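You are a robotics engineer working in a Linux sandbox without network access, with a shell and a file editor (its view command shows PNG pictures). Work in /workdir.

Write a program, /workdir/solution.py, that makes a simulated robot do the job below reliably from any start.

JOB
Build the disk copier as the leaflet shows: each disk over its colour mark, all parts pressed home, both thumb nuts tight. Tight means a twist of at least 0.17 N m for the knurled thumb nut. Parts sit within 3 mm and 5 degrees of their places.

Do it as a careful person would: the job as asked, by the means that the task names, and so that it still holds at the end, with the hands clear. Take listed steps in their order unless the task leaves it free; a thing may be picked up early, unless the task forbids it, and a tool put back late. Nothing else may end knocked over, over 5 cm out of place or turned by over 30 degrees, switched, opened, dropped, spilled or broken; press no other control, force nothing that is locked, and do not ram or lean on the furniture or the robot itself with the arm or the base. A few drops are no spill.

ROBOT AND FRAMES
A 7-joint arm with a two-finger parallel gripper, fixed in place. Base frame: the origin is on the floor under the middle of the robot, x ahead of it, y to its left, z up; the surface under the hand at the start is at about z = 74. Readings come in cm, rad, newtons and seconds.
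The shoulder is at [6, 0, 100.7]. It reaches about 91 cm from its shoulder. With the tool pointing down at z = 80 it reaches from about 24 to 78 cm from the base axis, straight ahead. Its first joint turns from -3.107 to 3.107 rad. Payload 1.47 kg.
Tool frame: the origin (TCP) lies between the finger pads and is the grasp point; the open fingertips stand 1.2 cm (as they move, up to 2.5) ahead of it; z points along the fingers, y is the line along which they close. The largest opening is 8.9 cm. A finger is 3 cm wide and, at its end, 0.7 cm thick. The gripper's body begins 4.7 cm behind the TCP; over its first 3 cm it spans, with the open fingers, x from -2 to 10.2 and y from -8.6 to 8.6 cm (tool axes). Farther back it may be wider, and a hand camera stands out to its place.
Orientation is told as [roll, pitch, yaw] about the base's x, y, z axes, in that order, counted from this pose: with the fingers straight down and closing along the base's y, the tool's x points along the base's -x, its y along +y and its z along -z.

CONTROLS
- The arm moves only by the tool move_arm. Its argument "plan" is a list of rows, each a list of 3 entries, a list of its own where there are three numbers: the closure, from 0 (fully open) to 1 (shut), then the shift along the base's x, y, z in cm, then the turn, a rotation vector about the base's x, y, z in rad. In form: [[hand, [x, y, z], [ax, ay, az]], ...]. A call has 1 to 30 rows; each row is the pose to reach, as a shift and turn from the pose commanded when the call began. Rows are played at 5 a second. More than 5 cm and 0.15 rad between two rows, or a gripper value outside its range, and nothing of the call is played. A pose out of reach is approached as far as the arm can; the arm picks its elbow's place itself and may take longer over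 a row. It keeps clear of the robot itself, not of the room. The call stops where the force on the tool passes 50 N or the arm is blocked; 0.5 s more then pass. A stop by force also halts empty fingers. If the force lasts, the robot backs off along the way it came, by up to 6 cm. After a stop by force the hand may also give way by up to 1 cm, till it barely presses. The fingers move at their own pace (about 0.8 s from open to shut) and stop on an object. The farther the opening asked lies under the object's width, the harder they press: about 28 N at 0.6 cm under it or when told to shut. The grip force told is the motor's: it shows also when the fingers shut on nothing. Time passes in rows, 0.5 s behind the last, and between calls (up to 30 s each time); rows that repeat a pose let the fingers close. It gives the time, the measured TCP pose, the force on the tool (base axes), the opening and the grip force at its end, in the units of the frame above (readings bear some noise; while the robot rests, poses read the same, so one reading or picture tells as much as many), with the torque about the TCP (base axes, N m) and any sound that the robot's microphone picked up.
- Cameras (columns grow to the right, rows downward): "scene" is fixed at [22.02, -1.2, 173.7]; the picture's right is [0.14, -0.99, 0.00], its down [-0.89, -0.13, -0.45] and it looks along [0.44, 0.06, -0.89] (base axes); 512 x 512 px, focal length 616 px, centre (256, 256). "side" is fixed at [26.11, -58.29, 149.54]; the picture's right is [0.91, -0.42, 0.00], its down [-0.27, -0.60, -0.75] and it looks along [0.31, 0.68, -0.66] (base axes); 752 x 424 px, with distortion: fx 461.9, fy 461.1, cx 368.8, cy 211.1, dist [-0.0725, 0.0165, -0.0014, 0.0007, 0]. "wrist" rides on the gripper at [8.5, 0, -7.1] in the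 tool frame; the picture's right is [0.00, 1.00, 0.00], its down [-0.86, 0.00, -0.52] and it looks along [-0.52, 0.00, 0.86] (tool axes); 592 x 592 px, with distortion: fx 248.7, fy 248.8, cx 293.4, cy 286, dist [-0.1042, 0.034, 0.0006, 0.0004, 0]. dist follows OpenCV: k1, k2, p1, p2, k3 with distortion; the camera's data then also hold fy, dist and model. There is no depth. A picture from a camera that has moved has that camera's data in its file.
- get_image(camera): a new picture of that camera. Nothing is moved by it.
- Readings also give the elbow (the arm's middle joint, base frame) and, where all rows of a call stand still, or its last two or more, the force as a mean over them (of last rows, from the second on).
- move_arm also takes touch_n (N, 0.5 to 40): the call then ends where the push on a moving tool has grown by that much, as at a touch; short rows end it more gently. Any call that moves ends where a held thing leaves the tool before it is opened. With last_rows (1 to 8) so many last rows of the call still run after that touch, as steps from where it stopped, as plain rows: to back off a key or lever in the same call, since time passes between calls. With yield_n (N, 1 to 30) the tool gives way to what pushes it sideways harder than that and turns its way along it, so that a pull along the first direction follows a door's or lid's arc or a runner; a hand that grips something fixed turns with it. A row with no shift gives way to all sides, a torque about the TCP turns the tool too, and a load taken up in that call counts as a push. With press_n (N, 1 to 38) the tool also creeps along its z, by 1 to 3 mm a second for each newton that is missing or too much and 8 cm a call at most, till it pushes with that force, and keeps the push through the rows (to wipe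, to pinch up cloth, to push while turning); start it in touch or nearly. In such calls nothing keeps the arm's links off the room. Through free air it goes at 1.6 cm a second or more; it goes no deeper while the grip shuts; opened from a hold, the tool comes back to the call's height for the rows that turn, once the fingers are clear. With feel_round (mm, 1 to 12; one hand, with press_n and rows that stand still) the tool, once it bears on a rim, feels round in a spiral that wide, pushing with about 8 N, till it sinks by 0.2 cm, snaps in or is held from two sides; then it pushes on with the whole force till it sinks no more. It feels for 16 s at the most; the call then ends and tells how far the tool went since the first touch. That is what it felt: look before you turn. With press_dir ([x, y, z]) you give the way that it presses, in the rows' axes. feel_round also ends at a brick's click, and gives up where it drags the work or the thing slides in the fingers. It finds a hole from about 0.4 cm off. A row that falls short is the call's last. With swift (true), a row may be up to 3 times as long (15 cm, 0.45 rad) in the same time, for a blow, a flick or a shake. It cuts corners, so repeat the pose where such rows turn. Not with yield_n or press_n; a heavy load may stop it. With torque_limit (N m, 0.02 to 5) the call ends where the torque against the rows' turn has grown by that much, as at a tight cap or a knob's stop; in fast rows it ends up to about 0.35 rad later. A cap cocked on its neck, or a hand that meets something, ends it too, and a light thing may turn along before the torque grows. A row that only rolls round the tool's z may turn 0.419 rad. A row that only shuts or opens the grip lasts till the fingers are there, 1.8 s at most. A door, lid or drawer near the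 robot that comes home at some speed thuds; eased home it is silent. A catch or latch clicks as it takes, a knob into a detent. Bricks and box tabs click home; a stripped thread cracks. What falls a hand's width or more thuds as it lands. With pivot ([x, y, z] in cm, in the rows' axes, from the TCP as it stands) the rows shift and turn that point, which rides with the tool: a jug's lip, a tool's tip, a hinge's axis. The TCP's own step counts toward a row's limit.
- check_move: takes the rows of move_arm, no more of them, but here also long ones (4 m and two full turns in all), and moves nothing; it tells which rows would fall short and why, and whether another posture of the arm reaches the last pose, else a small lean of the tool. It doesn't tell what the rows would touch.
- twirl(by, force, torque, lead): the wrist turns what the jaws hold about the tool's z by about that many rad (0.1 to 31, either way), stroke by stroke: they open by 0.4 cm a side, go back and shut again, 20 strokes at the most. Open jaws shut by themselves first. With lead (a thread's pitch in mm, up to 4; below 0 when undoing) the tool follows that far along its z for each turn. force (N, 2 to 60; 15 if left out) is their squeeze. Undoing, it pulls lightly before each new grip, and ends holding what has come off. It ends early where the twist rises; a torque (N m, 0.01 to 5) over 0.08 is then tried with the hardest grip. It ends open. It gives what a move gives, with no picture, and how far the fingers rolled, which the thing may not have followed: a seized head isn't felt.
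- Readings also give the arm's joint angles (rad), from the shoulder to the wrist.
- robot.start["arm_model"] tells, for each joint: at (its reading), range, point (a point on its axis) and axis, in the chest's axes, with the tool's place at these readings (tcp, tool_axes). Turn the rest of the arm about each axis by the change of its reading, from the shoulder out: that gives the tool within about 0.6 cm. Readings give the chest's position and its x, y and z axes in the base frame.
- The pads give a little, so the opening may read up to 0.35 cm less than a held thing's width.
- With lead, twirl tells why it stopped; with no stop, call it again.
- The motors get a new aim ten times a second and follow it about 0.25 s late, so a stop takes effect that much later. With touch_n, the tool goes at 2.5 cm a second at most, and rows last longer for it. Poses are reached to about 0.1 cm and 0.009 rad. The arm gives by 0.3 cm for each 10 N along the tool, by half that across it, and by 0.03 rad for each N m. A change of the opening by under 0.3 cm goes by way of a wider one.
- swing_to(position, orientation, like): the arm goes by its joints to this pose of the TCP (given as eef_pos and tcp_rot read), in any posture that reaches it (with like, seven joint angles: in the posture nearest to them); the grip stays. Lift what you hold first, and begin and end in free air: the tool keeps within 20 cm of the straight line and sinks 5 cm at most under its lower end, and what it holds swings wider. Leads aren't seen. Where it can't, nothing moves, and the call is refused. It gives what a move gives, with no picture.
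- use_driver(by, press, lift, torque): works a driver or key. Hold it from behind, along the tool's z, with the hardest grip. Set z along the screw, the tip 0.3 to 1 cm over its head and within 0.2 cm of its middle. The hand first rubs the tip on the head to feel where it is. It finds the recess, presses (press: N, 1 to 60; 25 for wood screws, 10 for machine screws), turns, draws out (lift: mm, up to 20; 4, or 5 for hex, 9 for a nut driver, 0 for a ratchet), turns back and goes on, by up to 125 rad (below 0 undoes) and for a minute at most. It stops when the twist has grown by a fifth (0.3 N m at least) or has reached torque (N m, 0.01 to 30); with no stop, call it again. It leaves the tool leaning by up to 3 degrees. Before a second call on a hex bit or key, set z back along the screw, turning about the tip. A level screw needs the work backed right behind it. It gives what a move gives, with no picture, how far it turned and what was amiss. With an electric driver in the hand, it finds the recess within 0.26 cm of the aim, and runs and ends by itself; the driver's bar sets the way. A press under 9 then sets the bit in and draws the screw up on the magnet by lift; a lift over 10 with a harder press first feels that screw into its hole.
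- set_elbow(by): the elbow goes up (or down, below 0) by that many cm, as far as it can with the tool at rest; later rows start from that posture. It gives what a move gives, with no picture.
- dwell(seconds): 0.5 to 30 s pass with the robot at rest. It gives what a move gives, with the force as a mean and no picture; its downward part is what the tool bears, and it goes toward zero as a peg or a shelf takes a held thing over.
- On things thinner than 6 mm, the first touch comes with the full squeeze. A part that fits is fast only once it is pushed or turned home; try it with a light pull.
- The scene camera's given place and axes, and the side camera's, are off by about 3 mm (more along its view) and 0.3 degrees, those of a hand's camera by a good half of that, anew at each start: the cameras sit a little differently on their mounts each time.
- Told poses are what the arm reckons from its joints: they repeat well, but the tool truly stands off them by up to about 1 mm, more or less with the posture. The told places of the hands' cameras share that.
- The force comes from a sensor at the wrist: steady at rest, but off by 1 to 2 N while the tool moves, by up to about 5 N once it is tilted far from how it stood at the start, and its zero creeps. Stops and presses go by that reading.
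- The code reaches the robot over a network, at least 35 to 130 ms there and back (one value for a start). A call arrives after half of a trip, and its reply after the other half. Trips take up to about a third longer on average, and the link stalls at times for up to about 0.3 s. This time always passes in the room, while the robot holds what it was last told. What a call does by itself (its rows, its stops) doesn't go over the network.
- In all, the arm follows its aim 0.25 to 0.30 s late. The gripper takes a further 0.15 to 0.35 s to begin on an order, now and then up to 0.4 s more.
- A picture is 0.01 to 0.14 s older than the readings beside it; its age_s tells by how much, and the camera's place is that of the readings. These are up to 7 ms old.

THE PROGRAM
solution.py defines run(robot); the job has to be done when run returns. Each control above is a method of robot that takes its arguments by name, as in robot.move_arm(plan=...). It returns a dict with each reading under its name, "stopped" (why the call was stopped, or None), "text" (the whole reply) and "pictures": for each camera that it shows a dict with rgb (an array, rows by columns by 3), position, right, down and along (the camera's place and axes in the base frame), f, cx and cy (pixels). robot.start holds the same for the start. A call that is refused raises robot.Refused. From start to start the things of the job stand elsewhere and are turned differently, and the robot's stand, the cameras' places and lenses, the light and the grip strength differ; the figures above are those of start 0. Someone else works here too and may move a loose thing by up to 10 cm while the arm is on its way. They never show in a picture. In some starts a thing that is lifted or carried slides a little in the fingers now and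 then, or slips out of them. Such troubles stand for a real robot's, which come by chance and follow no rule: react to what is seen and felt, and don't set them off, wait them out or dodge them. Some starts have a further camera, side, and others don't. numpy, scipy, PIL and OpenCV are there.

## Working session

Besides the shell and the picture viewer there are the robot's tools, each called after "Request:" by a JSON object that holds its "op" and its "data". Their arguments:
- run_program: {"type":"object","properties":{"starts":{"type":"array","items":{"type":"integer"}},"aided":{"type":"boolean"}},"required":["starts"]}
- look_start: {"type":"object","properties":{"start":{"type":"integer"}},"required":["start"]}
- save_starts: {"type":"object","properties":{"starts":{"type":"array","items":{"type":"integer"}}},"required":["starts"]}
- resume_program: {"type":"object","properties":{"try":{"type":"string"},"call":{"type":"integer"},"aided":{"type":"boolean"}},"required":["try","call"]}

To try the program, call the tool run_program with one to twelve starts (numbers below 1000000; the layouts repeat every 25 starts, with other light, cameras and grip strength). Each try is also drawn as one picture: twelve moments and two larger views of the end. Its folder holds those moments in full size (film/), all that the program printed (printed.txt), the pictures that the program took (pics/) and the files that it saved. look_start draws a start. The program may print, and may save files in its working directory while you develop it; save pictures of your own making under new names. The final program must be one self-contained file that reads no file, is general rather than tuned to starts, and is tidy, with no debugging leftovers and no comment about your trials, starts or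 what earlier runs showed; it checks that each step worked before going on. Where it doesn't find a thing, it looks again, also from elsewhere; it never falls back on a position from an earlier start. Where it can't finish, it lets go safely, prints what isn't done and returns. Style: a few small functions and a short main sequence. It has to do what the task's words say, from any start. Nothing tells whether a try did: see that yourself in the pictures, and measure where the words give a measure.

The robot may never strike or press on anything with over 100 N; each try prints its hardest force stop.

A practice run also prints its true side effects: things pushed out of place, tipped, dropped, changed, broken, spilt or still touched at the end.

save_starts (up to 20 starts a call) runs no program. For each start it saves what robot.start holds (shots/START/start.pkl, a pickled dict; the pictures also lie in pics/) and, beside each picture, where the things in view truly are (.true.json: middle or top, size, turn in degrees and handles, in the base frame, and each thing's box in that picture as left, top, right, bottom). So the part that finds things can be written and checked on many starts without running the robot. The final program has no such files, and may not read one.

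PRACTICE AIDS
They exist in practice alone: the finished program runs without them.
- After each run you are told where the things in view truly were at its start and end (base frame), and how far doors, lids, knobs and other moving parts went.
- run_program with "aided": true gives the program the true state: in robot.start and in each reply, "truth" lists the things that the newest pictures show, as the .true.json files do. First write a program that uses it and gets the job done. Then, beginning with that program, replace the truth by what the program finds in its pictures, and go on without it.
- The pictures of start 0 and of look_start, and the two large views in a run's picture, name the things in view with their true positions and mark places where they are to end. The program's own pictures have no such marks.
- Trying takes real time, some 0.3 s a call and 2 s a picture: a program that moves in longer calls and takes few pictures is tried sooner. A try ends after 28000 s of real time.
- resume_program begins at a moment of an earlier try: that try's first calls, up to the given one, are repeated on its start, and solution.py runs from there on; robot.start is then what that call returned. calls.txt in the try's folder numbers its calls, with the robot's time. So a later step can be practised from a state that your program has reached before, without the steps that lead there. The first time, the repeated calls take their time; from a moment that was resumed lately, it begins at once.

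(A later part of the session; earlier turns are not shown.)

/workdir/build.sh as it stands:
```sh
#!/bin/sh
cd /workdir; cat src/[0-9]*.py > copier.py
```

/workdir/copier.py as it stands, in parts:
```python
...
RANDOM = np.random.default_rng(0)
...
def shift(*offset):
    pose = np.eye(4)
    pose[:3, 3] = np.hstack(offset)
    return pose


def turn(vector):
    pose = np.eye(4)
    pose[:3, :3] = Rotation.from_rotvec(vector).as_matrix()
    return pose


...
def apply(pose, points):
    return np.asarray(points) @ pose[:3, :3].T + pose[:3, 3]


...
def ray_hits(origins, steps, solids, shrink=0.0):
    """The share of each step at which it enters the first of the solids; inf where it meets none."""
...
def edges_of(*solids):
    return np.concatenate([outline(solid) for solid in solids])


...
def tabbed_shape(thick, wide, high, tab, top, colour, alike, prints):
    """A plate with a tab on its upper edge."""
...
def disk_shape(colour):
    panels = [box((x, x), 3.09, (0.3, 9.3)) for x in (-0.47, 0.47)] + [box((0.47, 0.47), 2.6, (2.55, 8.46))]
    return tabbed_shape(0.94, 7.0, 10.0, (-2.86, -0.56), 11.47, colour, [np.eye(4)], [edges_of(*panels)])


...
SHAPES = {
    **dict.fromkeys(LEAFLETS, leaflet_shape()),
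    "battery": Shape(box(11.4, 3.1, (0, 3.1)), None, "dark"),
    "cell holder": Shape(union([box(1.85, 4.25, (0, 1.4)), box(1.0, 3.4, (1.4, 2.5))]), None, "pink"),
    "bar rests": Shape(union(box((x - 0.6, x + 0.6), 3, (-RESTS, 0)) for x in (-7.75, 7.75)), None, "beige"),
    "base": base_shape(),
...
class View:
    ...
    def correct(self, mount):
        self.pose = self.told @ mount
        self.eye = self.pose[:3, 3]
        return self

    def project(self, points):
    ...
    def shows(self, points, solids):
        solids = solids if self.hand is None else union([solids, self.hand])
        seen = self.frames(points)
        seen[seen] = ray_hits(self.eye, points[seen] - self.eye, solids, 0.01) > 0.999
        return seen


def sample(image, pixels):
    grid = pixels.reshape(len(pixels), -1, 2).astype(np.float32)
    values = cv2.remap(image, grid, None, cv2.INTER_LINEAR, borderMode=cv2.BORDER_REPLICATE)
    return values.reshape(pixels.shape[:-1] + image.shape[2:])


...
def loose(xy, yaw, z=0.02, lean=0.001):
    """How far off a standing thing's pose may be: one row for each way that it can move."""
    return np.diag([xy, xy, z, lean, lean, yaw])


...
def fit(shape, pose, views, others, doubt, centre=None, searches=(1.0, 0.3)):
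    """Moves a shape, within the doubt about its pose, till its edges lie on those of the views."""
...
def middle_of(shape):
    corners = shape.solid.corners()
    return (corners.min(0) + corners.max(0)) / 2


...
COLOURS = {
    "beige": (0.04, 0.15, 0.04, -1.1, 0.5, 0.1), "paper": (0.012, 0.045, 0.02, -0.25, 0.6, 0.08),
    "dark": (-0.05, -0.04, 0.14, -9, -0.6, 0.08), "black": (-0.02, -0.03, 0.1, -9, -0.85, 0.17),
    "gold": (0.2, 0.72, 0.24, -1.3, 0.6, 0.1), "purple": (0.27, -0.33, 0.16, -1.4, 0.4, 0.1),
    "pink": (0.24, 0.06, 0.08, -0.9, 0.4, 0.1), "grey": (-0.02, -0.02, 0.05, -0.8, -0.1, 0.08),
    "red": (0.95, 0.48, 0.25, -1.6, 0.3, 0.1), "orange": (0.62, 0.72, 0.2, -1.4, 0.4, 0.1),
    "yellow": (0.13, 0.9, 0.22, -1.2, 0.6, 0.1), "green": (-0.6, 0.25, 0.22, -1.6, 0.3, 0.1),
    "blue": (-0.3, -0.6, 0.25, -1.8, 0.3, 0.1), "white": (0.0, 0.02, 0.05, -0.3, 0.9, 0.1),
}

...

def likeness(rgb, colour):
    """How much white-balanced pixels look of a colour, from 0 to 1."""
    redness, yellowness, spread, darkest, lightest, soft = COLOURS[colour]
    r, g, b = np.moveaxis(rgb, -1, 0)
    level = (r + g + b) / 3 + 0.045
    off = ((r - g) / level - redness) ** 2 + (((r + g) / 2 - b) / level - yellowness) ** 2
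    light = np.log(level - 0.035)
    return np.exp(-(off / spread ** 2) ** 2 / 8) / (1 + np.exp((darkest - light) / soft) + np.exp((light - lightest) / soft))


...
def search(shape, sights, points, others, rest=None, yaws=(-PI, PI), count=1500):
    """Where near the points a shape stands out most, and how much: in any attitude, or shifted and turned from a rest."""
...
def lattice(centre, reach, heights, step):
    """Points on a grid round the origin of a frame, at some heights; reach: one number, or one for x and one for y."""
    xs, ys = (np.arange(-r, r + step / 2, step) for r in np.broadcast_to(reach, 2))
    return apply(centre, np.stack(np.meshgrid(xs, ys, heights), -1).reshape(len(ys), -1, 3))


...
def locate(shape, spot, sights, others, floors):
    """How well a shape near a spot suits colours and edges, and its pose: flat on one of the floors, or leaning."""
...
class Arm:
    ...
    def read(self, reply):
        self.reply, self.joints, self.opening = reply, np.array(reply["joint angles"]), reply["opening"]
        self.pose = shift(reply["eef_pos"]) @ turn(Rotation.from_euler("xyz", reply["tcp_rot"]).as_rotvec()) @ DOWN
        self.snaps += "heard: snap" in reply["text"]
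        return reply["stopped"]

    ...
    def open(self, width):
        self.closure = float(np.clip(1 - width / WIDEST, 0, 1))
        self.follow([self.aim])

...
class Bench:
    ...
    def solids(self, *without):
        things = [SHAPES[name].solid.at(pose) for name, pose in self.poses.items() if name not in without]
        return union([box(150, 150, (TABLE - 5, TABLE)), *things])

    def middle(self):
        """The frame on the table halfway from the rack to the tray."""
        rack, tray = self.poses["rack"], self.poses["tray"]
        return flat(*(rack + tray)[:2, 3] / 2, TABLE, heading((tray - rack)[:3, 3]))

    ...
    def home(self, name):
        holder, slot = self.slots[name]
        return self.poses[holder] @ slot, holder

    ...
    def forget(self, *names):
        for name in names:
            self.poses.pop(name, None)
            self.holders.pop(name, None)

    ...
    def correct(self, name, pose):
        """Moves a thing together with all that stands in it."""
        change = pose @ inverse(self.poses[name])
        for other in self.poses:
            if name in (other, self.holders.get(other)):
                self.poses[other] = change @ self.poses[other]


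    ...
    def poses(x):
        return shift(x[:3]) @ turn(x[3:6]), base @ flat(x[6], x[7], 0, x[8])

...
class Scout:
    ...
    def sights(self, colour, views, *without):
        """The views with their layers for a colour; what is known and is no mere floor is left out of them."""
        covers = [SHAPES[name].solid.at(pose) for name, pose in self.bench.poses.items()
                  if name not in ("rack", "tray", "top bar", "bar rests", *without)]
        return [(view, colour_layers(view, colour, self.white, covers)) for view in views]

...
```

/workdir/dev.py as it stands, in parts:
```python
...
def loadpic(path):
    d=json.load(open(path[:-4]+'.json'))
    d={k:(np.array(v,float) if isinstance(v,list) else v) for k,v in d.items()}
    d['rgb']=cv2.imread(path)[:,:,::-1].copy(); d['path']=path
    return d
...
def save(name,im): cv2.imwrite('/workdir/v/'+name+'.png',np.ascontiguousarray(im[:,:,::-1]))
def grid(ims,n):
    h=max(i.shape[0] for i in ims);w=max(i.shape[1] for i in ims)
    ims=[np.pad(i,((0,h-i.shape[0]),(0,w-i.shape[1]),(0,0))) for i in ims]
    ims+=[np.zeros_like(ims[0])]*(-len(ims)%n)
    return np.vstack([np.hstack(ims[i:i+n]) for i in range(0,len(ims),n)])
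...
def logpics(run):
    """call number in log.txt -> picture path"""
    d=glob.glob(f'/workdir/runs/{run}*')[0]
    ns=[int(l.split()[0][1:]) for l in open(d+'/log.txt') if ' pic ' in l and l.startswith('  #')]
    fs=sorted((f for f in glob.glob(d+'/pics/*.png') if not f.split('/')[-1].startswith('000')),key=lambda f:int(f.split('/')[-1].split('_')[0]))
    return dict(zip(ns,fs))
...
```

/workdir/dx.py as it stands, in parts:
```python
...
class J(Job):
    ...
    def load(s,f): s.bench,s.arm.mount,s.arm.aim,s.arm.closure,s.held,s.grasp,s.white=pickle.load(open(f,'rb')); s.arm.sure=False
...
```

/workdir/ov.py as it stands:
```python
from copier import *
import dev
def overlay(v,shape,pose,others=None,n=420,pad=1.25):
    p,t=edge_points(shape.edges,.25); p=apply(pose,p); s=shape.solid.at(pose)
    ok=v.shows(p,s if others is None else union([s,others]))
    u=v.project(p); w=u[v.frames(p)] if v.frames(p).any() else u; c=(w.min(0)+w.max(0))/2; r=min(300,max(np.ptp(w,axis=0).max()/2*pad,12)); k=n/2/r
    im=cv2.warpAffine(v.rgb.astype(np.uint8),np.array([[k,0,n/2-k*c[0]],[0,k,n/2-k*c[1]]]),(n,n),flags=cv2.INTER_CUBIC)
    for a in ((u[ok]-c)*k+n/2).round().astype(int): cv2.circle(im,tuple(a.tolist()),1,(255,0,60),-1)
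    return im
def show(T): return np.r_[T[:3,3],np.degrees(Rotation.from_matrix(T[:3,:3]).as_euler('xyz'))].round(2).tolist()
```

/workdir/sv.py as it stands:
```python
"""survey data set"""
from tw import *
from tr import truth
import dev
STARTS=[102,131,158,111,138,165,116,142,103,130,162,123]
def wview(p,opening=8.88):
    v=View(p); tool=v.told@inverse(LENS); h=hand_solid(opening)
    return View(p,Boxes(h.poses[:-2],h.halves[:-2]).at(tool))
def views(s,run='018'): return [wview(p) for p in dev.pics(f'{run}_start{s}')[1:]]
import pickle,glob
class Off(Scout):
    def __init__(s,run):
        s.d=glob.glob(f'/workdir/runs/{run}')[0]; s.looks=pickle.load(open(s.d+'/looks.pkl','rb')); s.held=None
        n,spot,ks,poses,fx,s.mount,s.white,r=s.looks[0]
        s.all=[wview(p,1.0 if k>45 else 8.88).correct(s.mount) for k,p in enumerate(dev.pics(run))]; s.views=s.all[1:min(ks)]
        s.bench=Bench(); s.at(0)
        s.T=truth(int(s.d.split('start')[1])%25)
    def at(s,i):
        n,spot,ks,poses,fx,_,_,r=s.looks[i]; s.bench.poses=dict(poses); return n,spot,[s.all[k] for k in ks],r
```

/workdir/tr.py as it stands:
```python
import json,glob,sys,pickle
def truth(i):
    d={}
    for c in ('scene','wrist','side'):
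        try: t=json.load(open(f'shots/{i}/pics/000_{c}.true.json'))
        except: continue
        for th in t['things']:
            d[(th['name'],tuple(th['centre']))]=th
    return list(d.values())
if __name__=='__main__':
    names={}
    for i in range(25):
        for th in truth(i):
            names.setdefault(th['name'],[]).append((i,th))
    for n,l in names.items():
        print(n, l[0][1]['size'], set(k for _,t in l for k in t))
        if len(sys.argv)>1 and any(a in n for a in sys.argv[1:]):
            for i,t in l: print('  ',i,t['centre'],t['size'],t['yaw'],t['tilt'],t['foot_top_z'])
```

View /workdir/v/a.png

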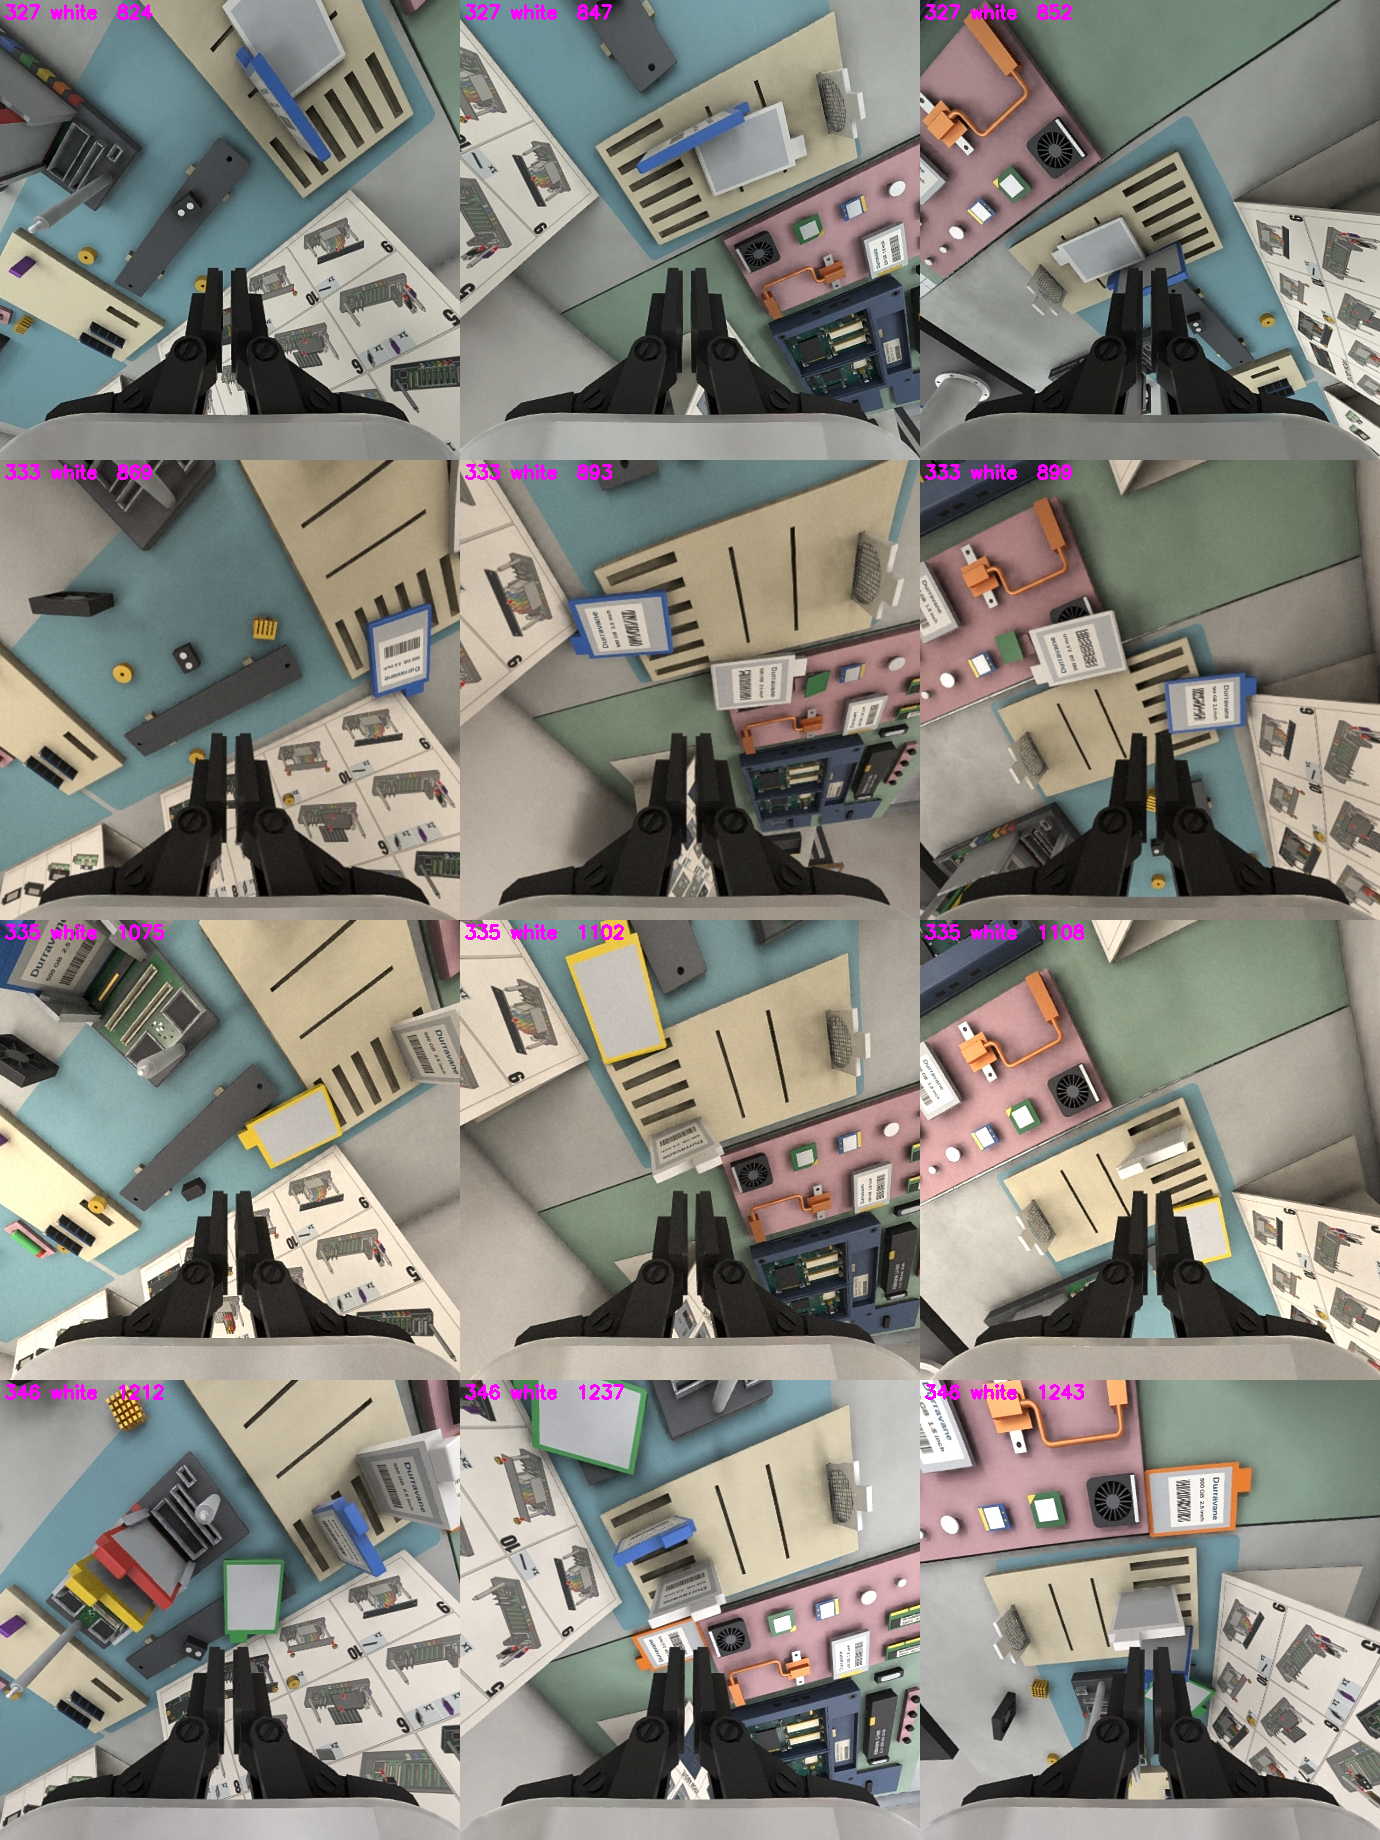

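```bash
cd /workdir
cat > fd.py <<'E'
"""data set: fallen parts"""
from sv import *
from ov import show,overlay
import re,warnings; warnings.simplefilter('ignore')
def cases(runs,want=''):
    out=[]
    for r in runs:
        lines=open(f'runs/{r}/log.txt').read().split('\n'); op=8.88; cur=None
        for l in lines:
            m=re.search(r' o ([0-9.]+) ',l)
            if m and l.startswith('  #'): op=float(m.group(1))
            if l.startswith('AGAIN'):
                cur=dict(run=r,name=l[6:].split(' call')[0],call=int(l.split()[-1]),pics=[],T=None,stage=0); out.append(cur)
            elif cur is not None:
                if ' pic ' in l and l.startswith('  #'): cur['pics'].append((int(l.split()[0][1:]),op))
                if l.startswith(('locate','FOUND')) and cur['name'] in l and ' T [' in l:
                    p=eval(re.findall(r'\[[^\]]*,[^\]]*\]',l)[0]); d=eval(re.search(r' T (\[[^\]]*\])',l).group(1))
                    pose=shift(p[:3])@turn(Rotation.from_euler('xyz',np.radians(p[3:])).as_rotvec())
                    cur['T']=(apply(pose,middle_of(SHAPES[cur['name']]))+d,int(re.search(r'tilt (\d+)',l).group(1)))
                if l.startswith(('FOUND','PRINT','RESULT')): cur=None
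    return [c for c in out if want in c['name']]
class Fall(Scout):
    def __init__(s,c):
        s.c=c; s.held=None; s.bench,s.mount,aim,_,_,_,s.white=pickle.load(open(f"runs/{c['run']}/state_{c['call']}.pkl",'rb'))
        s.L=dev.logpics(c['run']); s.bench.forget(c['name'])
    def views(s,a,b): return [wview(dev.loadpic(s.L[n]),o).correct(s.mount) for n,o in s.c['pics'][a:b]]
DISKRUNS=[f'024_start{s}' for s in (327,333,335,346)]; THIN=[f'024_start{s}' for s in (326,328,343,348)]
E
cat > t51.py <<'E'
from fd import *
for i,c in enumerate(cases(DISKRUNS+['020_start305','023_start326'],'disk')): print(i,c['run'],c['name'],c['call'],len(c['pics']),c['T'])
E
python3 t51.py
```

```text
0 024_start327 red disk 64 10 (array([70.194, 10.109, 80.095]), 0)
1 024_start327 orange disk 150 18 (array([59.901, 17.403, 79.3  ]), 90)
2 024_start327 yellow disk 273 10 (array([69.894,  5.295, 80.095]), 0)
3 024_start327 green disk 352 18 (array([64.498, 12.902, 79.3  ]), 90)
4 024_start327 blue disk 473 74 (array([63.796,  8.105, 79.293]), 90)
5 024_start327 white disk 813 74 None
6 024_start333 red disk 56 18 (array([71.503, 27.498, 81.402]), 11)
7 024_start333 orange disk 168 18 (array([69.599, 32.901, 81.495]), 0)
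8 024_start333 yellow disk 268 38 (array([71.902, 21.597, 80.704]), 13)
9 024_start333 green disk 484 10 (array([71.298, 28.798, 80.095]), 0)
10 024_start333 blue disk 557 74 (array([76.902, 26.7  , 76.1  ]), 100)
11 024_start333 white disk 862 35 None
12 024_start335 red disk 57 18 (array([65.596, 21.4  , 79.3  ]), 90)
13 024_start335 orange disk 182 10 (array([71.305, 28.604, 80.105]), 0)
14 024_start335 yellow disk 270 74 (array([70.992, 10.695, 76.305]), 90)
15 024_start335 green disk 614 18 (array([71.304, 24.496, 81.199]), 9)
16 024_start335 blue disk 717 68 (array([59.705, 18.5  , 79.3  ]), 90)
17 024_start335 white disk 1070 74 None
18 024_start346 red disk 59 18 (array([68.399, 22.302, 80.908]), 8)
19 024_start346 orange disk 169 48 (array([74.606, 28.997, 78.802]), 111)
20 024_start346 yellow disk 387 38 (array([58.997, 16.793, 79.3  ]), 90)
21 024_start346 green disk 573 74 (array([70.201,  7.099, 76.299]), 90)
22 024_start346 blue disk 889 74 (array([67.597, 19.197, 80.7  ]), 12)
23 024_start346 white disk 1204 74 None
24 020_start305 red disk 375 26 None
25 020_start305 red disk 534 24 None
26 020_start305 red disk 620 36 (array([64.991, 10.898, 79.3  ]), 90)
27 020_start305 red disk 746 82 (array([64.999, 10.901, 79.301]), 90)
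28 020_start305 red disk 1037 82 (array([65.001, 10.902, 79.3  ]), 90)
29 023_start326 orange disk 376 78 (array([71.807, 22.702, 81.5  ]), 0)
30 023_start326 orange disk 717 73 (array([71.801, 22.701, 81.505]), 0)
```

```bash
cd /workdir && cat > t52.py <<'E'
from fd import *
C=cases(DISKRUNS,'disk')
COLOURS['metal']=(-0.005,0.015,0.035,-0.85,0.9,0.1)
out=[]
for i in (4,5,10,14,17,22):
    f=Fall(C[i]); V=f.views(6,10)
    for v in V[::2]:
        rgb=cv2.GaussianBlur(np.float32(v.rgb),None,0.8)/np.float32(f.white)
        a=likeness(rgb,C[i]['name'].split()[0]); b=likeness(rgb,'metal')
        out+= [v.rgb[60:460:,96:496], (np.dstack([a,b,b])[60:460,96:496]*255).astype(np.uint8)]
dev.save('a',dev.grid(out,4))
E
python3 t52.py
```

```text
(no output)
```

View /workdir/v/a.png

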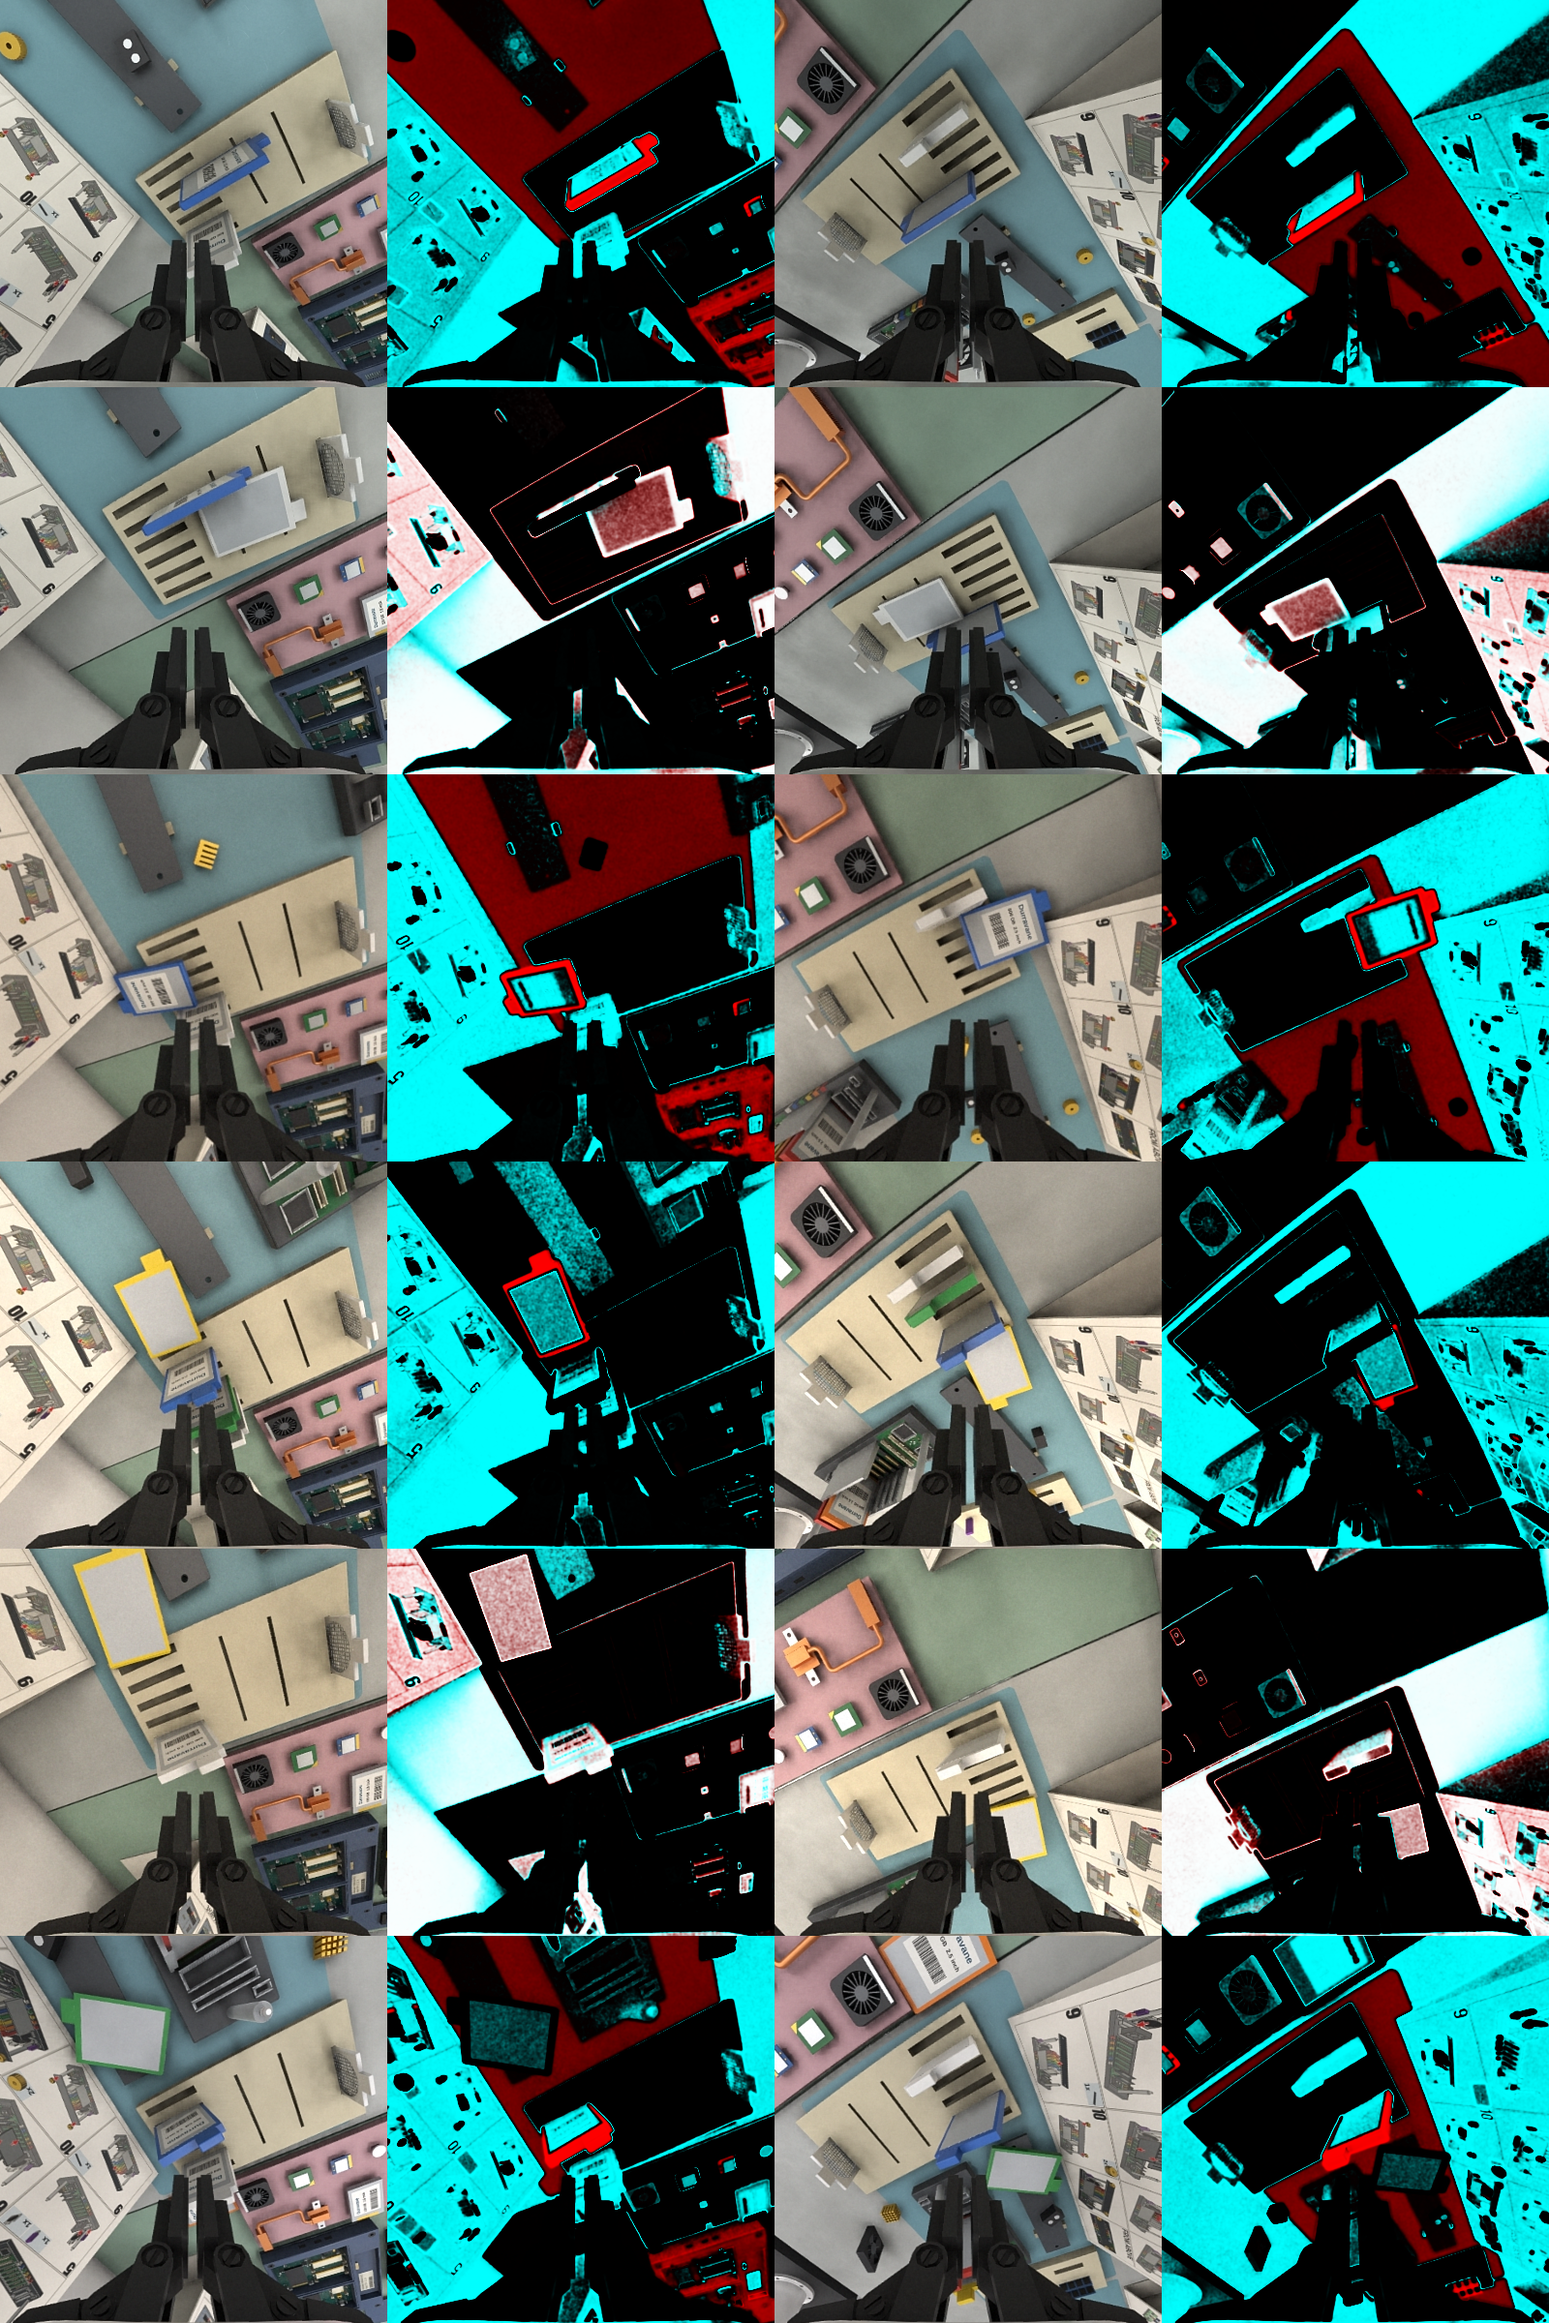

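```bash
cd /workdir && cat > t53.py <<'E'
from fd import *
C=cases(DISKRUNS,'disk')
def feat(rgb):
    r,g,b=rgb.T; l=(r+g+b)/3+.045; return np.c_[(r-g)/l,((r+g)/2-b)/l,np.log(l-.035)]
for i in (0,6,12,18):
    f=Fall(C[i]); V=f.views(0,10); B=f.bench
    print(C[i]['run'])
    def stat(tag,P,sol):
        X=np.concatenate([sample(cv2.GaussianBlur(np.float32(v.rgb),None,0.8)/np.float32(f.white),v.project(P))[v.shows(P,sol)] for v in V])
        if len(X): print(' ',tag,len(X),np.percentile(feat(X),(10,50,90),axis=0).T.round(2).tolist())
    sol=B.solids()
    for n in ('orange disk','yellow disk','green disk','blue disk','white disk'):
        p=B.poses[n]
        stat(n+' tab',apply(p,[(x,y,z) for y in (-2.3,-1.7,-1.1) for x,z in ((0,11.5),(.5,10.7),(-.5,10.7))]),sol)
    P=np.concatenate([apply(B.poses[c+' disk'],[(x,y,z) for y in (-2,0,2) for x,z in ((-.5,8),(-.5,6),(-.5,4),(.5,8.9))]) for c in DISK_COLOURS[1:]])
    stat('panel',P,sol)
    stat('mat',lattice(B.middle(),(12,8),[0.02],2).reshape(-1,3),sol)
    stat('rack',lattice(B.poses['rack']@shift(0,-7.5,0),(6,1.5),[1.82],1).reshape(-1,3),sol)
    stat('wall',apply(B.poses['front wall'],[(x,.23,z) for x in (-3,0,3) for z in (4,6,8)]),sol)
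E
python3 t53.py
```

```text
024_start327
  orange disk tab 28 [[0.35, 0.63, 0.72], [0.39, 0.73, 0.91], [-0.91, -0.31, -0.13]]
  yellow disk tab 36 [[0.09, 0.14, 0.17], [0.49, 0.76, 0.95], [-0.96, -0.04, 0.1]]
  green disk tab 30 [[-0.76, -0.49, -0.18], [0.13, 0.21, 0.26], [-1.17, -0.61, -0.35]]
  blue disk tab 32 [[-0.33, -0.25, -0.07], [-0.81, -0.65, -0.3], [-1.07, -0.41, -0.19]]
  white disk tab 29 [[-0.04, -0.01, 0.06], [-0.0, 0.0, 0.07], [-0.55, -0.24, 0.35]]
  panel 110 [[-0.05, 0.01, 0.38], [-0.03, 0.05, 0.39], [-0.92, -0.62, -0.15]]
  mat 499 [[-0.26, -0.25, -0.22], [-0.21, -0.2, -0.17], [-0.47, -0.13, 0.02]]
  rack 266 [[0.04, 0.04, 0.05], [0.14, 0.15, 0.16], [-0.08, 0.04, 0.11]]
  wall 20 [[-0.04, -0.03, -0.02], [-0.03, -0.02, -0.01], [-0.37, -0.35, -0.12]]
024_start333
  orange disk tab 22 [[0.33, 0.55, 0.73], [0.37, 0.6, 0.91], [-0.96, -0.42, -0.19]]
  yellow disk tab 32 [[0.1, 0.13, 0.17], [0.46, 0.72, 0.97], [-0.96, -0.21, 0.02]]
  green disk tab 36 [[-0.62, 1.07, 1.16], [0.25, 0.57, 0.63], [-0.94, -0.8, -0.61]]
  blue disk tab 36 [[-0.34, -0.19, -0.06], [-0.84, -0.48, -0.34], [-1.02, -0.41, -0.22]]
  white disk tab 25 [[-0.03, -0.01, 0.12], [-0.02, 0.02, 0.1], [-0.82, -0.25, 0.2]]
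  panel 113 [[-0.35, 0.01, 0.08], [-0.05, 0.07, 0.23], [-1.02, -0.74, -0.18]]
  mat 724 [[-0.26, -0.25, -0.23], [-0.22, -0.21, -0.2], [-0.37, -0.2, -0.1]]
  rack 271 [[0.03, 0.04, 0.04], [0.13, 0.14, 0.16], [-0.11, 0.03, 0.16]]
  wall 10 [[-0.04, -0.03, -0.02], [-0.04, -0.03, -0.02], [-0.34, -0.3, -0.28]]
024_start335
  orange disk tab 26 [[0.14, 0.58, 0.7], [0.17, 0.68, 0.85], [-0.94, -0.46, -0.31]]
  yellow disk tab 34 [[0.1, 0.14, 0.18], [0.46, 0.69, 0.94], [-0.86, -0.11, -0.01]]
  green disk tab 36 [[-0.75, -0.62, -0.33], [0.17, 0.24, 0.27], [-1.2, -0.64, -0.54]]
  blue disk tab 34 [[-0.33, -0.17, -0.08], [-0.79, -0.55, -0.21], [-0.96, -0.45, -0.28]]
  white disk tab 32 [[-0.03, 0.0, 0.03], [-0.0, 0.01, 0.05], [-0.7, 0.12, 0.24]]
  panel 113 [[-0.04, 0.01, 0.04], [-0.01, 0.04, 0.11], [-0.98, -0.66, -0.1]]
  mat 518 [[-0.25, -0.23, -0.2], [-0.19, -0.18, -0.16], [-0.51, -0.18, 0.01]]
  rack 285 [[0.04, 0.05, 0.05], [0.14, 0.15, 0.16], [-0.1, 0.02, 0.09]]
  wall 24 [[-0.05, -0.02, 0.02], [-0.04, -0.01, 0.02], [-0.33, -0.13, -0.0]]
024_start346
  orange disk tab 26 [[0.33, 0.59, 0.7], [0.37, 0.65, 0.88], [-1.02, -0.29, -0.16]]
  yellow disk tab 37 [[0.1, 0.15, 0.17], [0.48, 0.76, 0.94], [-0.9, -0.18, -0.04]]
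  green disk tab 34 [[-0.59, -0.26, 1.1], [0.16, 0.29, 0.58], [-1.03, -0.74, -0.47]]
  blue disk tab 32 [[-0.34, -0.24, -0.1], [-0.81, -0.66, -0.22], [-1.19, -0.51, -0.31]]
  white disk tab 31 [[-0.06, -0.01, 0.02], [-0.01, 0.02, 0.05], [-0.77, -0.23, 0.29]]
  panel 110 [[-0.06, 0.0, 0.65], [-0.06, 0.03, 0.48], [-1.09, -0.74, -0.15]]
  mat 212 [[-0.26, -0.24, -0.19], [-0.22, -0.21, -0.17], [-0.7, -0.45, -0.3]]
  rack 281 [[0.03, 0.04, 0.04], [0.13, 0.14, 0.14], [-0.07, 0.02, 0.1]]
  wall 22 [[-0.05, -0.04, -0.04], [-0.06, -0.05, -0.04], [-0.26, -0.2, -0.16]]
```

```bash
cd /workdir && cat > t54.py <<'E'
from fd import *
import copier,sys,time
C=cases(DISKRUNS,'disk')
COLOURS['metal']=(-0.01,0.01,0.042,-1.0,0.9,0.1); COLOURS['blue']=(-0.24,-0.66,0.2,-1.8,0.3,0.1)
like=copier.likeness; mode=sys.argv[1]
def likeness2(rgb,c):
    if c=='white': return like(rgb,'metal')
    a=like(rgb,c)
    if mode=='max': return np.maximum(a,like(rgb,'metal'))
    if mode=='hull':
        m=cv2.morphologyEx((a>0.5).astype(np.uint8),cv2.MORPH_CLOSE,np.ones((5,5),np.uint8)); h=np.zeros_like(a)
        for k in cv2.findContours(m,cv2.RETR_EXTERNAL,cv2.CHAIN_APPROX_SIMPLE)[0]: cv2.fillConvexPoly(h,cv2.convexHull(k),1)
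        return np.maximum(a,h)
    return a
copier.likeness=likeness2
out=[]
for i in [1,3,4,5,6,7,8,10,11,12,14,15,16,17,18,19,20,21,22,23][int(sys.argv[2])::int(sys.argv[3])]:
    c=C[i]; f=Fall(c); V=f.views(0,10); n=c['name']; sh=SHAPES[n]; t=time.process_time()
    S=f.sights(sh.colour,V); others=f.bench.solids(); home=f.bench.home(n)[0]
    res=[]
    for k in range(3):
        p,m=search(sh,S,lattice(home,22,(0.5,2,4,6.5),1.0),others,count=3000)
        res.append((m,p))
    print(i,n,c['T'] and c['T'][1],[(round(m,2),None if not c['T'] else round(np.linalg.norm(apply(p,middle_of(sh))-c['T'][0]),1)) for m,p in res],round(time.process_time()-t),flush=True)
E
(python3 t54.py hull 0 1 > /tmp/a.txt &  python3 t54.py max 0 1 > /tmp/b.txt; wait); cat /tmp/a.txt; echo; cat /tmp/b.txt
```

```text
1 orange disk 90 [(np.float64(0.75), np.float64(1.1)), (np.float64(0.67), np.float64(1.8)), (np.float64(0.66), np.float64(18.2))] 21
3 green disk 90 [(np.float64(0.66), np.float64(0.4)), (np.float64(0.65), np.float64(1.5)), (np.float64(0.62), np.float64(1.1))] 22
4 blue disk 90 [(np.float64(0.66), np.float64(0.8)), (np.float64(0.67), np.float64(1.4)), (np.float64(0.72), np.float64(0.6))] 18
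5 white disk None [(np.float64(0.53), None), (np.float64(0.52), None), (np.float64(0.52), None)] 21
6 red disk 11 [(np.float64(0.66), np.float64(0.8)), (np.float64(0.66), np.float64(0.6)), (np.float64(0.66), np.float64(0.9))] 18
7 orange disk 0 [(np.float64(0.66), np.float64(0.7)), (np.float64(0.65), np.float64(0.5)), (np.float64(0.65), np.float64(20.4))] 20
8 yellow disk 13 [(np.float64(0.66), np.float64(0.3)), (np.float64(0.65), np.float64(1.2)), (np.float64(0.65), np.float64(1.3))] 17
10 blue disk 100 [(np.float64(0.65), np.float64(1.5)), (np.float64(0.7), np.float64(0.8)), (np.float64(0.69), np.float64(0.9))] 15
11 white disk None [(np.float64(0.73), None), (np.float64(0.65), None), (np.float64(0.75), None)] 16
12 red disk 90 [(np.float64(0.6), np.float64(1.6)), (np.float64(0.65), np.float64(2.0)), (np.float64(0.62), np.float64(0.8))] 15
14 yellow disk 90 [(np.float64(0.68), np.float64(1.3)), (np.float64(0.72), np.float64(0.9)), (np.float64(0.76), np.float64(0.3))] 14
15 green disk 9 [(np.float64(0.65), np.float64(1.2)), (np.float64(0.66), np.float64(1.3)), (np.float64(0.66), np.float64(0.8))] 13
16 blue disk 90 [(np.float64(0.65), np.float64(1.0)), (np.float64(0.68), np.float64(1.1)), (np.float64(0.67), np.float64(0.9))] 14
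17 white disk None [(np.float64(0.68), None), (np.float64(0.68), None), (np.float64(0.67), None)] 18
18 red disk 8 [(np.float64(0.5), np.float64(0.7)), (np.float64(0.5), np.float64(0.6)), (np.float64(0.51), np.float64(0.6))] 23
19 orange disk 111 [(np.float64(0.64), np.float64(2.3)), (np.float64(0.57), np.float64(2.9)), (np.float64(0.66), np.float64(1.9))] 19
20 yellow disk 90 [(np.float64(0.72), np.float64(1.4)), (np.float64(0.72), np.float64(1.3)), (np.float64(0.75), np.float64(0.9))] 23
21 green disk 90 [(np.float64(0.81), np.float64(0.6)), (np.float64(0.82), np.float64(0.1)), (np.float64(0.82), np.float64(0.2))] 22
22 blue disk 12 [(np.float64(0.59), np.float64(1.6)), (np.float64(0.58), np.float64(0.6)), (np.float64(0.58), np.float64(2.0))] 23
23 white disk None [(np.float64(0.75), None), (np.float64(0.75), None), (np.float64(0.75), None)] 22

1 orange disk 90 [(np.float64(0.5), np.float64(3.2)), (np.float64(0.49), np.float64(24.5)), (np.float64(0.49), np.float64(3.2))] 23
3 green disk 90 [(np.float64(0.55), np.float64(27.8)), (np.float64(0.53), np.float64(1.9)), (np.float64(0.54), np.float64(2.5))] 20
4 blue disk 90 [(np.float64(0.52), np.float64(1.7)), (np.float64(0.66), np.float64(0.9)), (np.float64(0.49), np.float64(1.9))] 20
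5 white disk None [(np.float64(0.53), None), (np.float64(0.52), None), (np.float64(0.52), None)] 21
6 red disk 11 [(np.float64(0.64), np.float64(15.3)), (np.float64(0.62), np.float64(21.3)), (np.float64(0.61), np.float64(19.2))] 19
7 orange disk 0 [(np.float64(0.6), np.float64(18.5)), (np.float64(0.57), np.float64(0.5)), (np.float64(0.61), np.float64(0.4))] 19
8 yellow disk 13 [(np.float64(0.62), np.float64(15.3)), (np.float64(0.63), np.float64(12.2)), (np.float64(0.64), np.float64(17.8))] 17
10 blue disk 100 [(np.float64(0.63), np.float64(22.7)), (np.float64(0.51), np.float64(22.5)), (np.float64(0.62), np.float64(20.8))] 15
11 white disk None [(np.float64(0.73), None), (np.float64(0.65), None), (np.float64(0.75), None)] 16
12 red disk 90 [(np.float64(0.42), np.float64(15.9)), (np.float64(0.47), np.float64(25.1)), (np.float64(0.46), np.float64(1.4))] 14
14 yellow disk 90 [(np.float64(0.45), np.float64(3.1)), (np.float64(0.45), np.float64(0.7)), (np.float64(0.53), np.float64(1.0))] 14
15 green disk 9 [(np.float64(0.66), np.float64(1.7)), (np.float64(0.53), np.float64(1.8)), (np.float64(0.62), np.float64(0.5))] 13
16 blue disk 90 [(np.float64(0.47), np.float64(15.7)), (np.float64(0.59), np.float64(0.8)), (np.float64(0.56), np.float64(0.3))] 14
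17 white disk None [(np.float64(0.68), None), (np.float64(0.68), None), (np.float64(0.67), None)] 20
18 red disk 8 [(np.float64(0.54), np.float64(17.6)), (np.float64(0.6), np.float64(17.5)), (np.float64(0.59), np.float64(18.1))] 22
19 orange disk 111 [(np.float64(0.5), np.float64(32.5)), (np.float64(0.48), np.float64(10.8)), (np.float64(0.49), np.float64(30.4))] 19
20 yellow disk 90 [(np.float64(0.6), np.float64(27.9)), (np.float64(0.55), np.float64(27.4)), (np.float64(0.57), np.float64(26.1))] 24
21 green disk 90 [(np.float64(0.67), np.float64(25.2)), (np.float64(0.58), np.float64(42.6)), (np.float64(0.61), np.float64(25.2))] 22
22 blue disk 12 [(np.float64(0.71), np.float64(1.0)), (np.float64(0.71), np.float64(1.1)), (np.float64(0.72), np.float64(1.0))] 23
23 white disk None [(np.float64(0.75), None), (np.float64(0.75), None), (np.float64(0.75), None)] 23
```

```bash
cd /workdir && rm -rf src_old_0430 && cp -r src src_old_0430 && python3 - <<'E'
import re
p='src/35_find.py'; s=open(p).read()
s=s.replace('''"blue": (-0.3, -0.6, 0.25, -1.8, 0.3, 0.1), "white": (0.0, 0.02, 0.05, -0.3, 0.9, 0.1),
''','''"blue": (-0.24, -0.64, 0.21, -1.8, 0.3, 0.1), "white": (0.0, 0.02, 0.05, -0.3, 0.9, 0.1),
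    "pale": (-0.01, 0.01, 0.042, -1.0, 0.9, 0.1),
''')
s=s.replace('''def likeness(rgb, colour):
    """How much white-balanced pixels look of a colour, from 0 to 1."""
''','''def filled(layer):
    """A layer in which all that a frame of high values encloses is high as well."""
    frames = cv2.morphologyEx(np.uint8(layer > 0.5), cv2.MORPH_CLOSE, np.ones((5, 5), np.uint8))
    for contour in cv2.findContours(frames, cv2.RETR_EXTERNAL, cv2.CHAIN_APPROX_SIMPLE)[0]:
        cv2.fillConvexPoly(layer, cv2.convexHull(contour), 1)
    return layer


def likeness(rgb, colour):
    """How much white-balanced pixels look of a colour, or framed by it, from 0 to 1."""
    if colour.endswith(" frame"):
        return filled(likeness(rgb, colour.split()[0]))
''')
open(p,'w').write(s)
p='src/20_parts.py'; s=open(p).read()
s=s.replace('''    return tabbed_shape(0.94, 7.0, 10.0, (-2.86, -0.56), 11.47, colour, [np.eye(4)], [edges_of(*panels)])''','''    look = "pale" if colour == "white" else f"{colour} frame"
    return tabbed_shape(0.94, 7.0, 10.0, (-2.86, -0.56), 11.47, look, [np.eye(4)], [edges_of(*panels)])''')
open(p,'w').write(s)
E
./build.sh; cat > t55.py <<'E'
from fd import *
import copier,sys,time
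C=cases(DISKRUNS,'disk')
out=[]
for i in [1,3,4,5,6,7,8,10,11,12,14,15,16,17,18,19,20,21,22,23][int(sys.argv[1])::2]:
    c=C[i]; f=Fall(c); V=f.views(0,10); n=c['name']; sh=SHAPES[n]; t=time.process_time()
    S=f.sights(sh.colour,V); others=f.bench.solids(); home=f.bench.home(n)[0]
    if c['T']: spot=c['T'][0]+RANDOM.normal(size=3)*.7
    else: spot=apply(search(sh,S,lattice(home,16,(0.5,2,4,6.5),1.0),others,count=3000)[0],middle_of(sh))
    V=[v for v in V if v.shows(spot[None],others)[0]][-5:]; S=f.sights(sh.colour,V)
    starts = lattice(shift(spot + 0.6 * Z), 0.7, [0], 0.7).reshape(-1, 3)
    floors = np.unique((starts[:, 2] - ray_hits(starts, -Z, others)).round(1))
    m,p=locate(sh,spot,S,others,floors); k=fit(sh,p,V,others,loose(.05,.01,.05,.01))
    print(i,n,len(V),c['T'] and c['T'][1],round(m,2),round(k.share,2),show(p),None if not c['T'] else round(np.linalg.norm(apply(p,middle_of(sh))-c['T'][0]),2),round(time.process_time()-t),flush=True)
    im=overlay(V[-2],sh,p,others,n=300); cv2.putText(im,str(i),(4,18),0,.6,(255,0,255),2); out.append(im)
dev.save('ab'[int(sys.argv[1])],dev.grid(out,5))
E
(python3 t55.py 0 > /tmp/a.txt &  python3 t55.py 1 > /tmp/b.txt; wait); cat /tmp/a.txt /tmp/b.txt | sort -n; python3 -c "
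import cv2,numpy as np
cv2.imwrite('v/a.png',np.vstack([cv2.imread('v/a.png'),cv2.imread('v/b.png')]))"
```

```text
1 orange disk 4 90 1.58 0.76 [65.56, 16.98, 79.3, 90.0, -0.0, -94.39] 0.06 13
3 green disk 5 90 1.27 0.64 [70.2, 12.45, 79.65, 90.36, 0.35, -93.99] 0.32 17
4 blue disk 5 90 1.46 0.78 [69.52, 7.66, 79.3, 89.97, -0.32, -94.09] 0.03 17
5 white disk 5 None 0.8 0.14 [81.87, 21.67, 74.46, -6.22, -89.99, 95.87] None 21
6 red disk 4 11 1.38 0.7 [71.69, 26.36, 76.59, 1.26, -11.23, -88.24] 0.81 12
7 orange disk 4 0 1.15 0.63 [69.78, 32.78, 77.89, 0.3, 0.42, -91.57] 2.14 10
8 yellow disk 5 13 1.11 0.62 [70.98, 21.48, 75.8, -12.42, 0.03, -90.16] 0.78 14
10 blue disk 5 100 1.58 0.79 [71.38, 27.15, 77.07, 173.86, -79.77, -0.4] 0.22 14
11 white disk 5 None 1.56 0.84 [68.33, 37.29, 76.71, 80.51, -81.1, -89.15] None 17
12 red disk 5 90 1.41 0.82 [71.27, 21.4, 79.32, 90.0, -0.0, -90.73] 0.1 14
14 yellow disk 5 90 1.53 0.81 [71.83, 16.47, 76.13, 1.98, 89.21, -96.31] 0.14 17
15 green disk 5 9 1.34 0.69 [70.81, 23.89, 76.3, -6.08, -7.58, -90.29] 0.77 20
16 blue disk 5 90 1.56 0.8 [65.36, 18.53, 79.29, 90.01, -0.01, -89.89] 0.09 18
17 white disk 5 None 1.32 0.63 [71.33, 26.22, 75.73, 10.2, -2.7, -90.48] None 23
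18 red disk 4 8 1.03 0.54 [68.04, 21.8, 76.48, -1.84, 8.49, 90.67] 1.41 16
19 orange disk 3 111 1.36 0.67 [69.13, 28.94, 81.17, -111.56, -0.27, -89.25] 0.29 14
20 yellow disk 5 90 1.42 0.69 [64.66, 17.03, 79.31, 90.01, 0.0, -88.67] 0.12 21
21 green disk 5 90 1.4 0.7 [65.46, 10.57, 76.3, -91.6, 89.0, -127.96] 0.15 18
22 blue disk 5 12 1.11 0.5 [68.21, 19.34, 77.12, 11.88, 0.96, -88.47] 2.11 17
23 white disk 5 None 1.48 0.72 [66.18, 25.37, 75.83, 0.04, 0.04, -88.72] None 25
```

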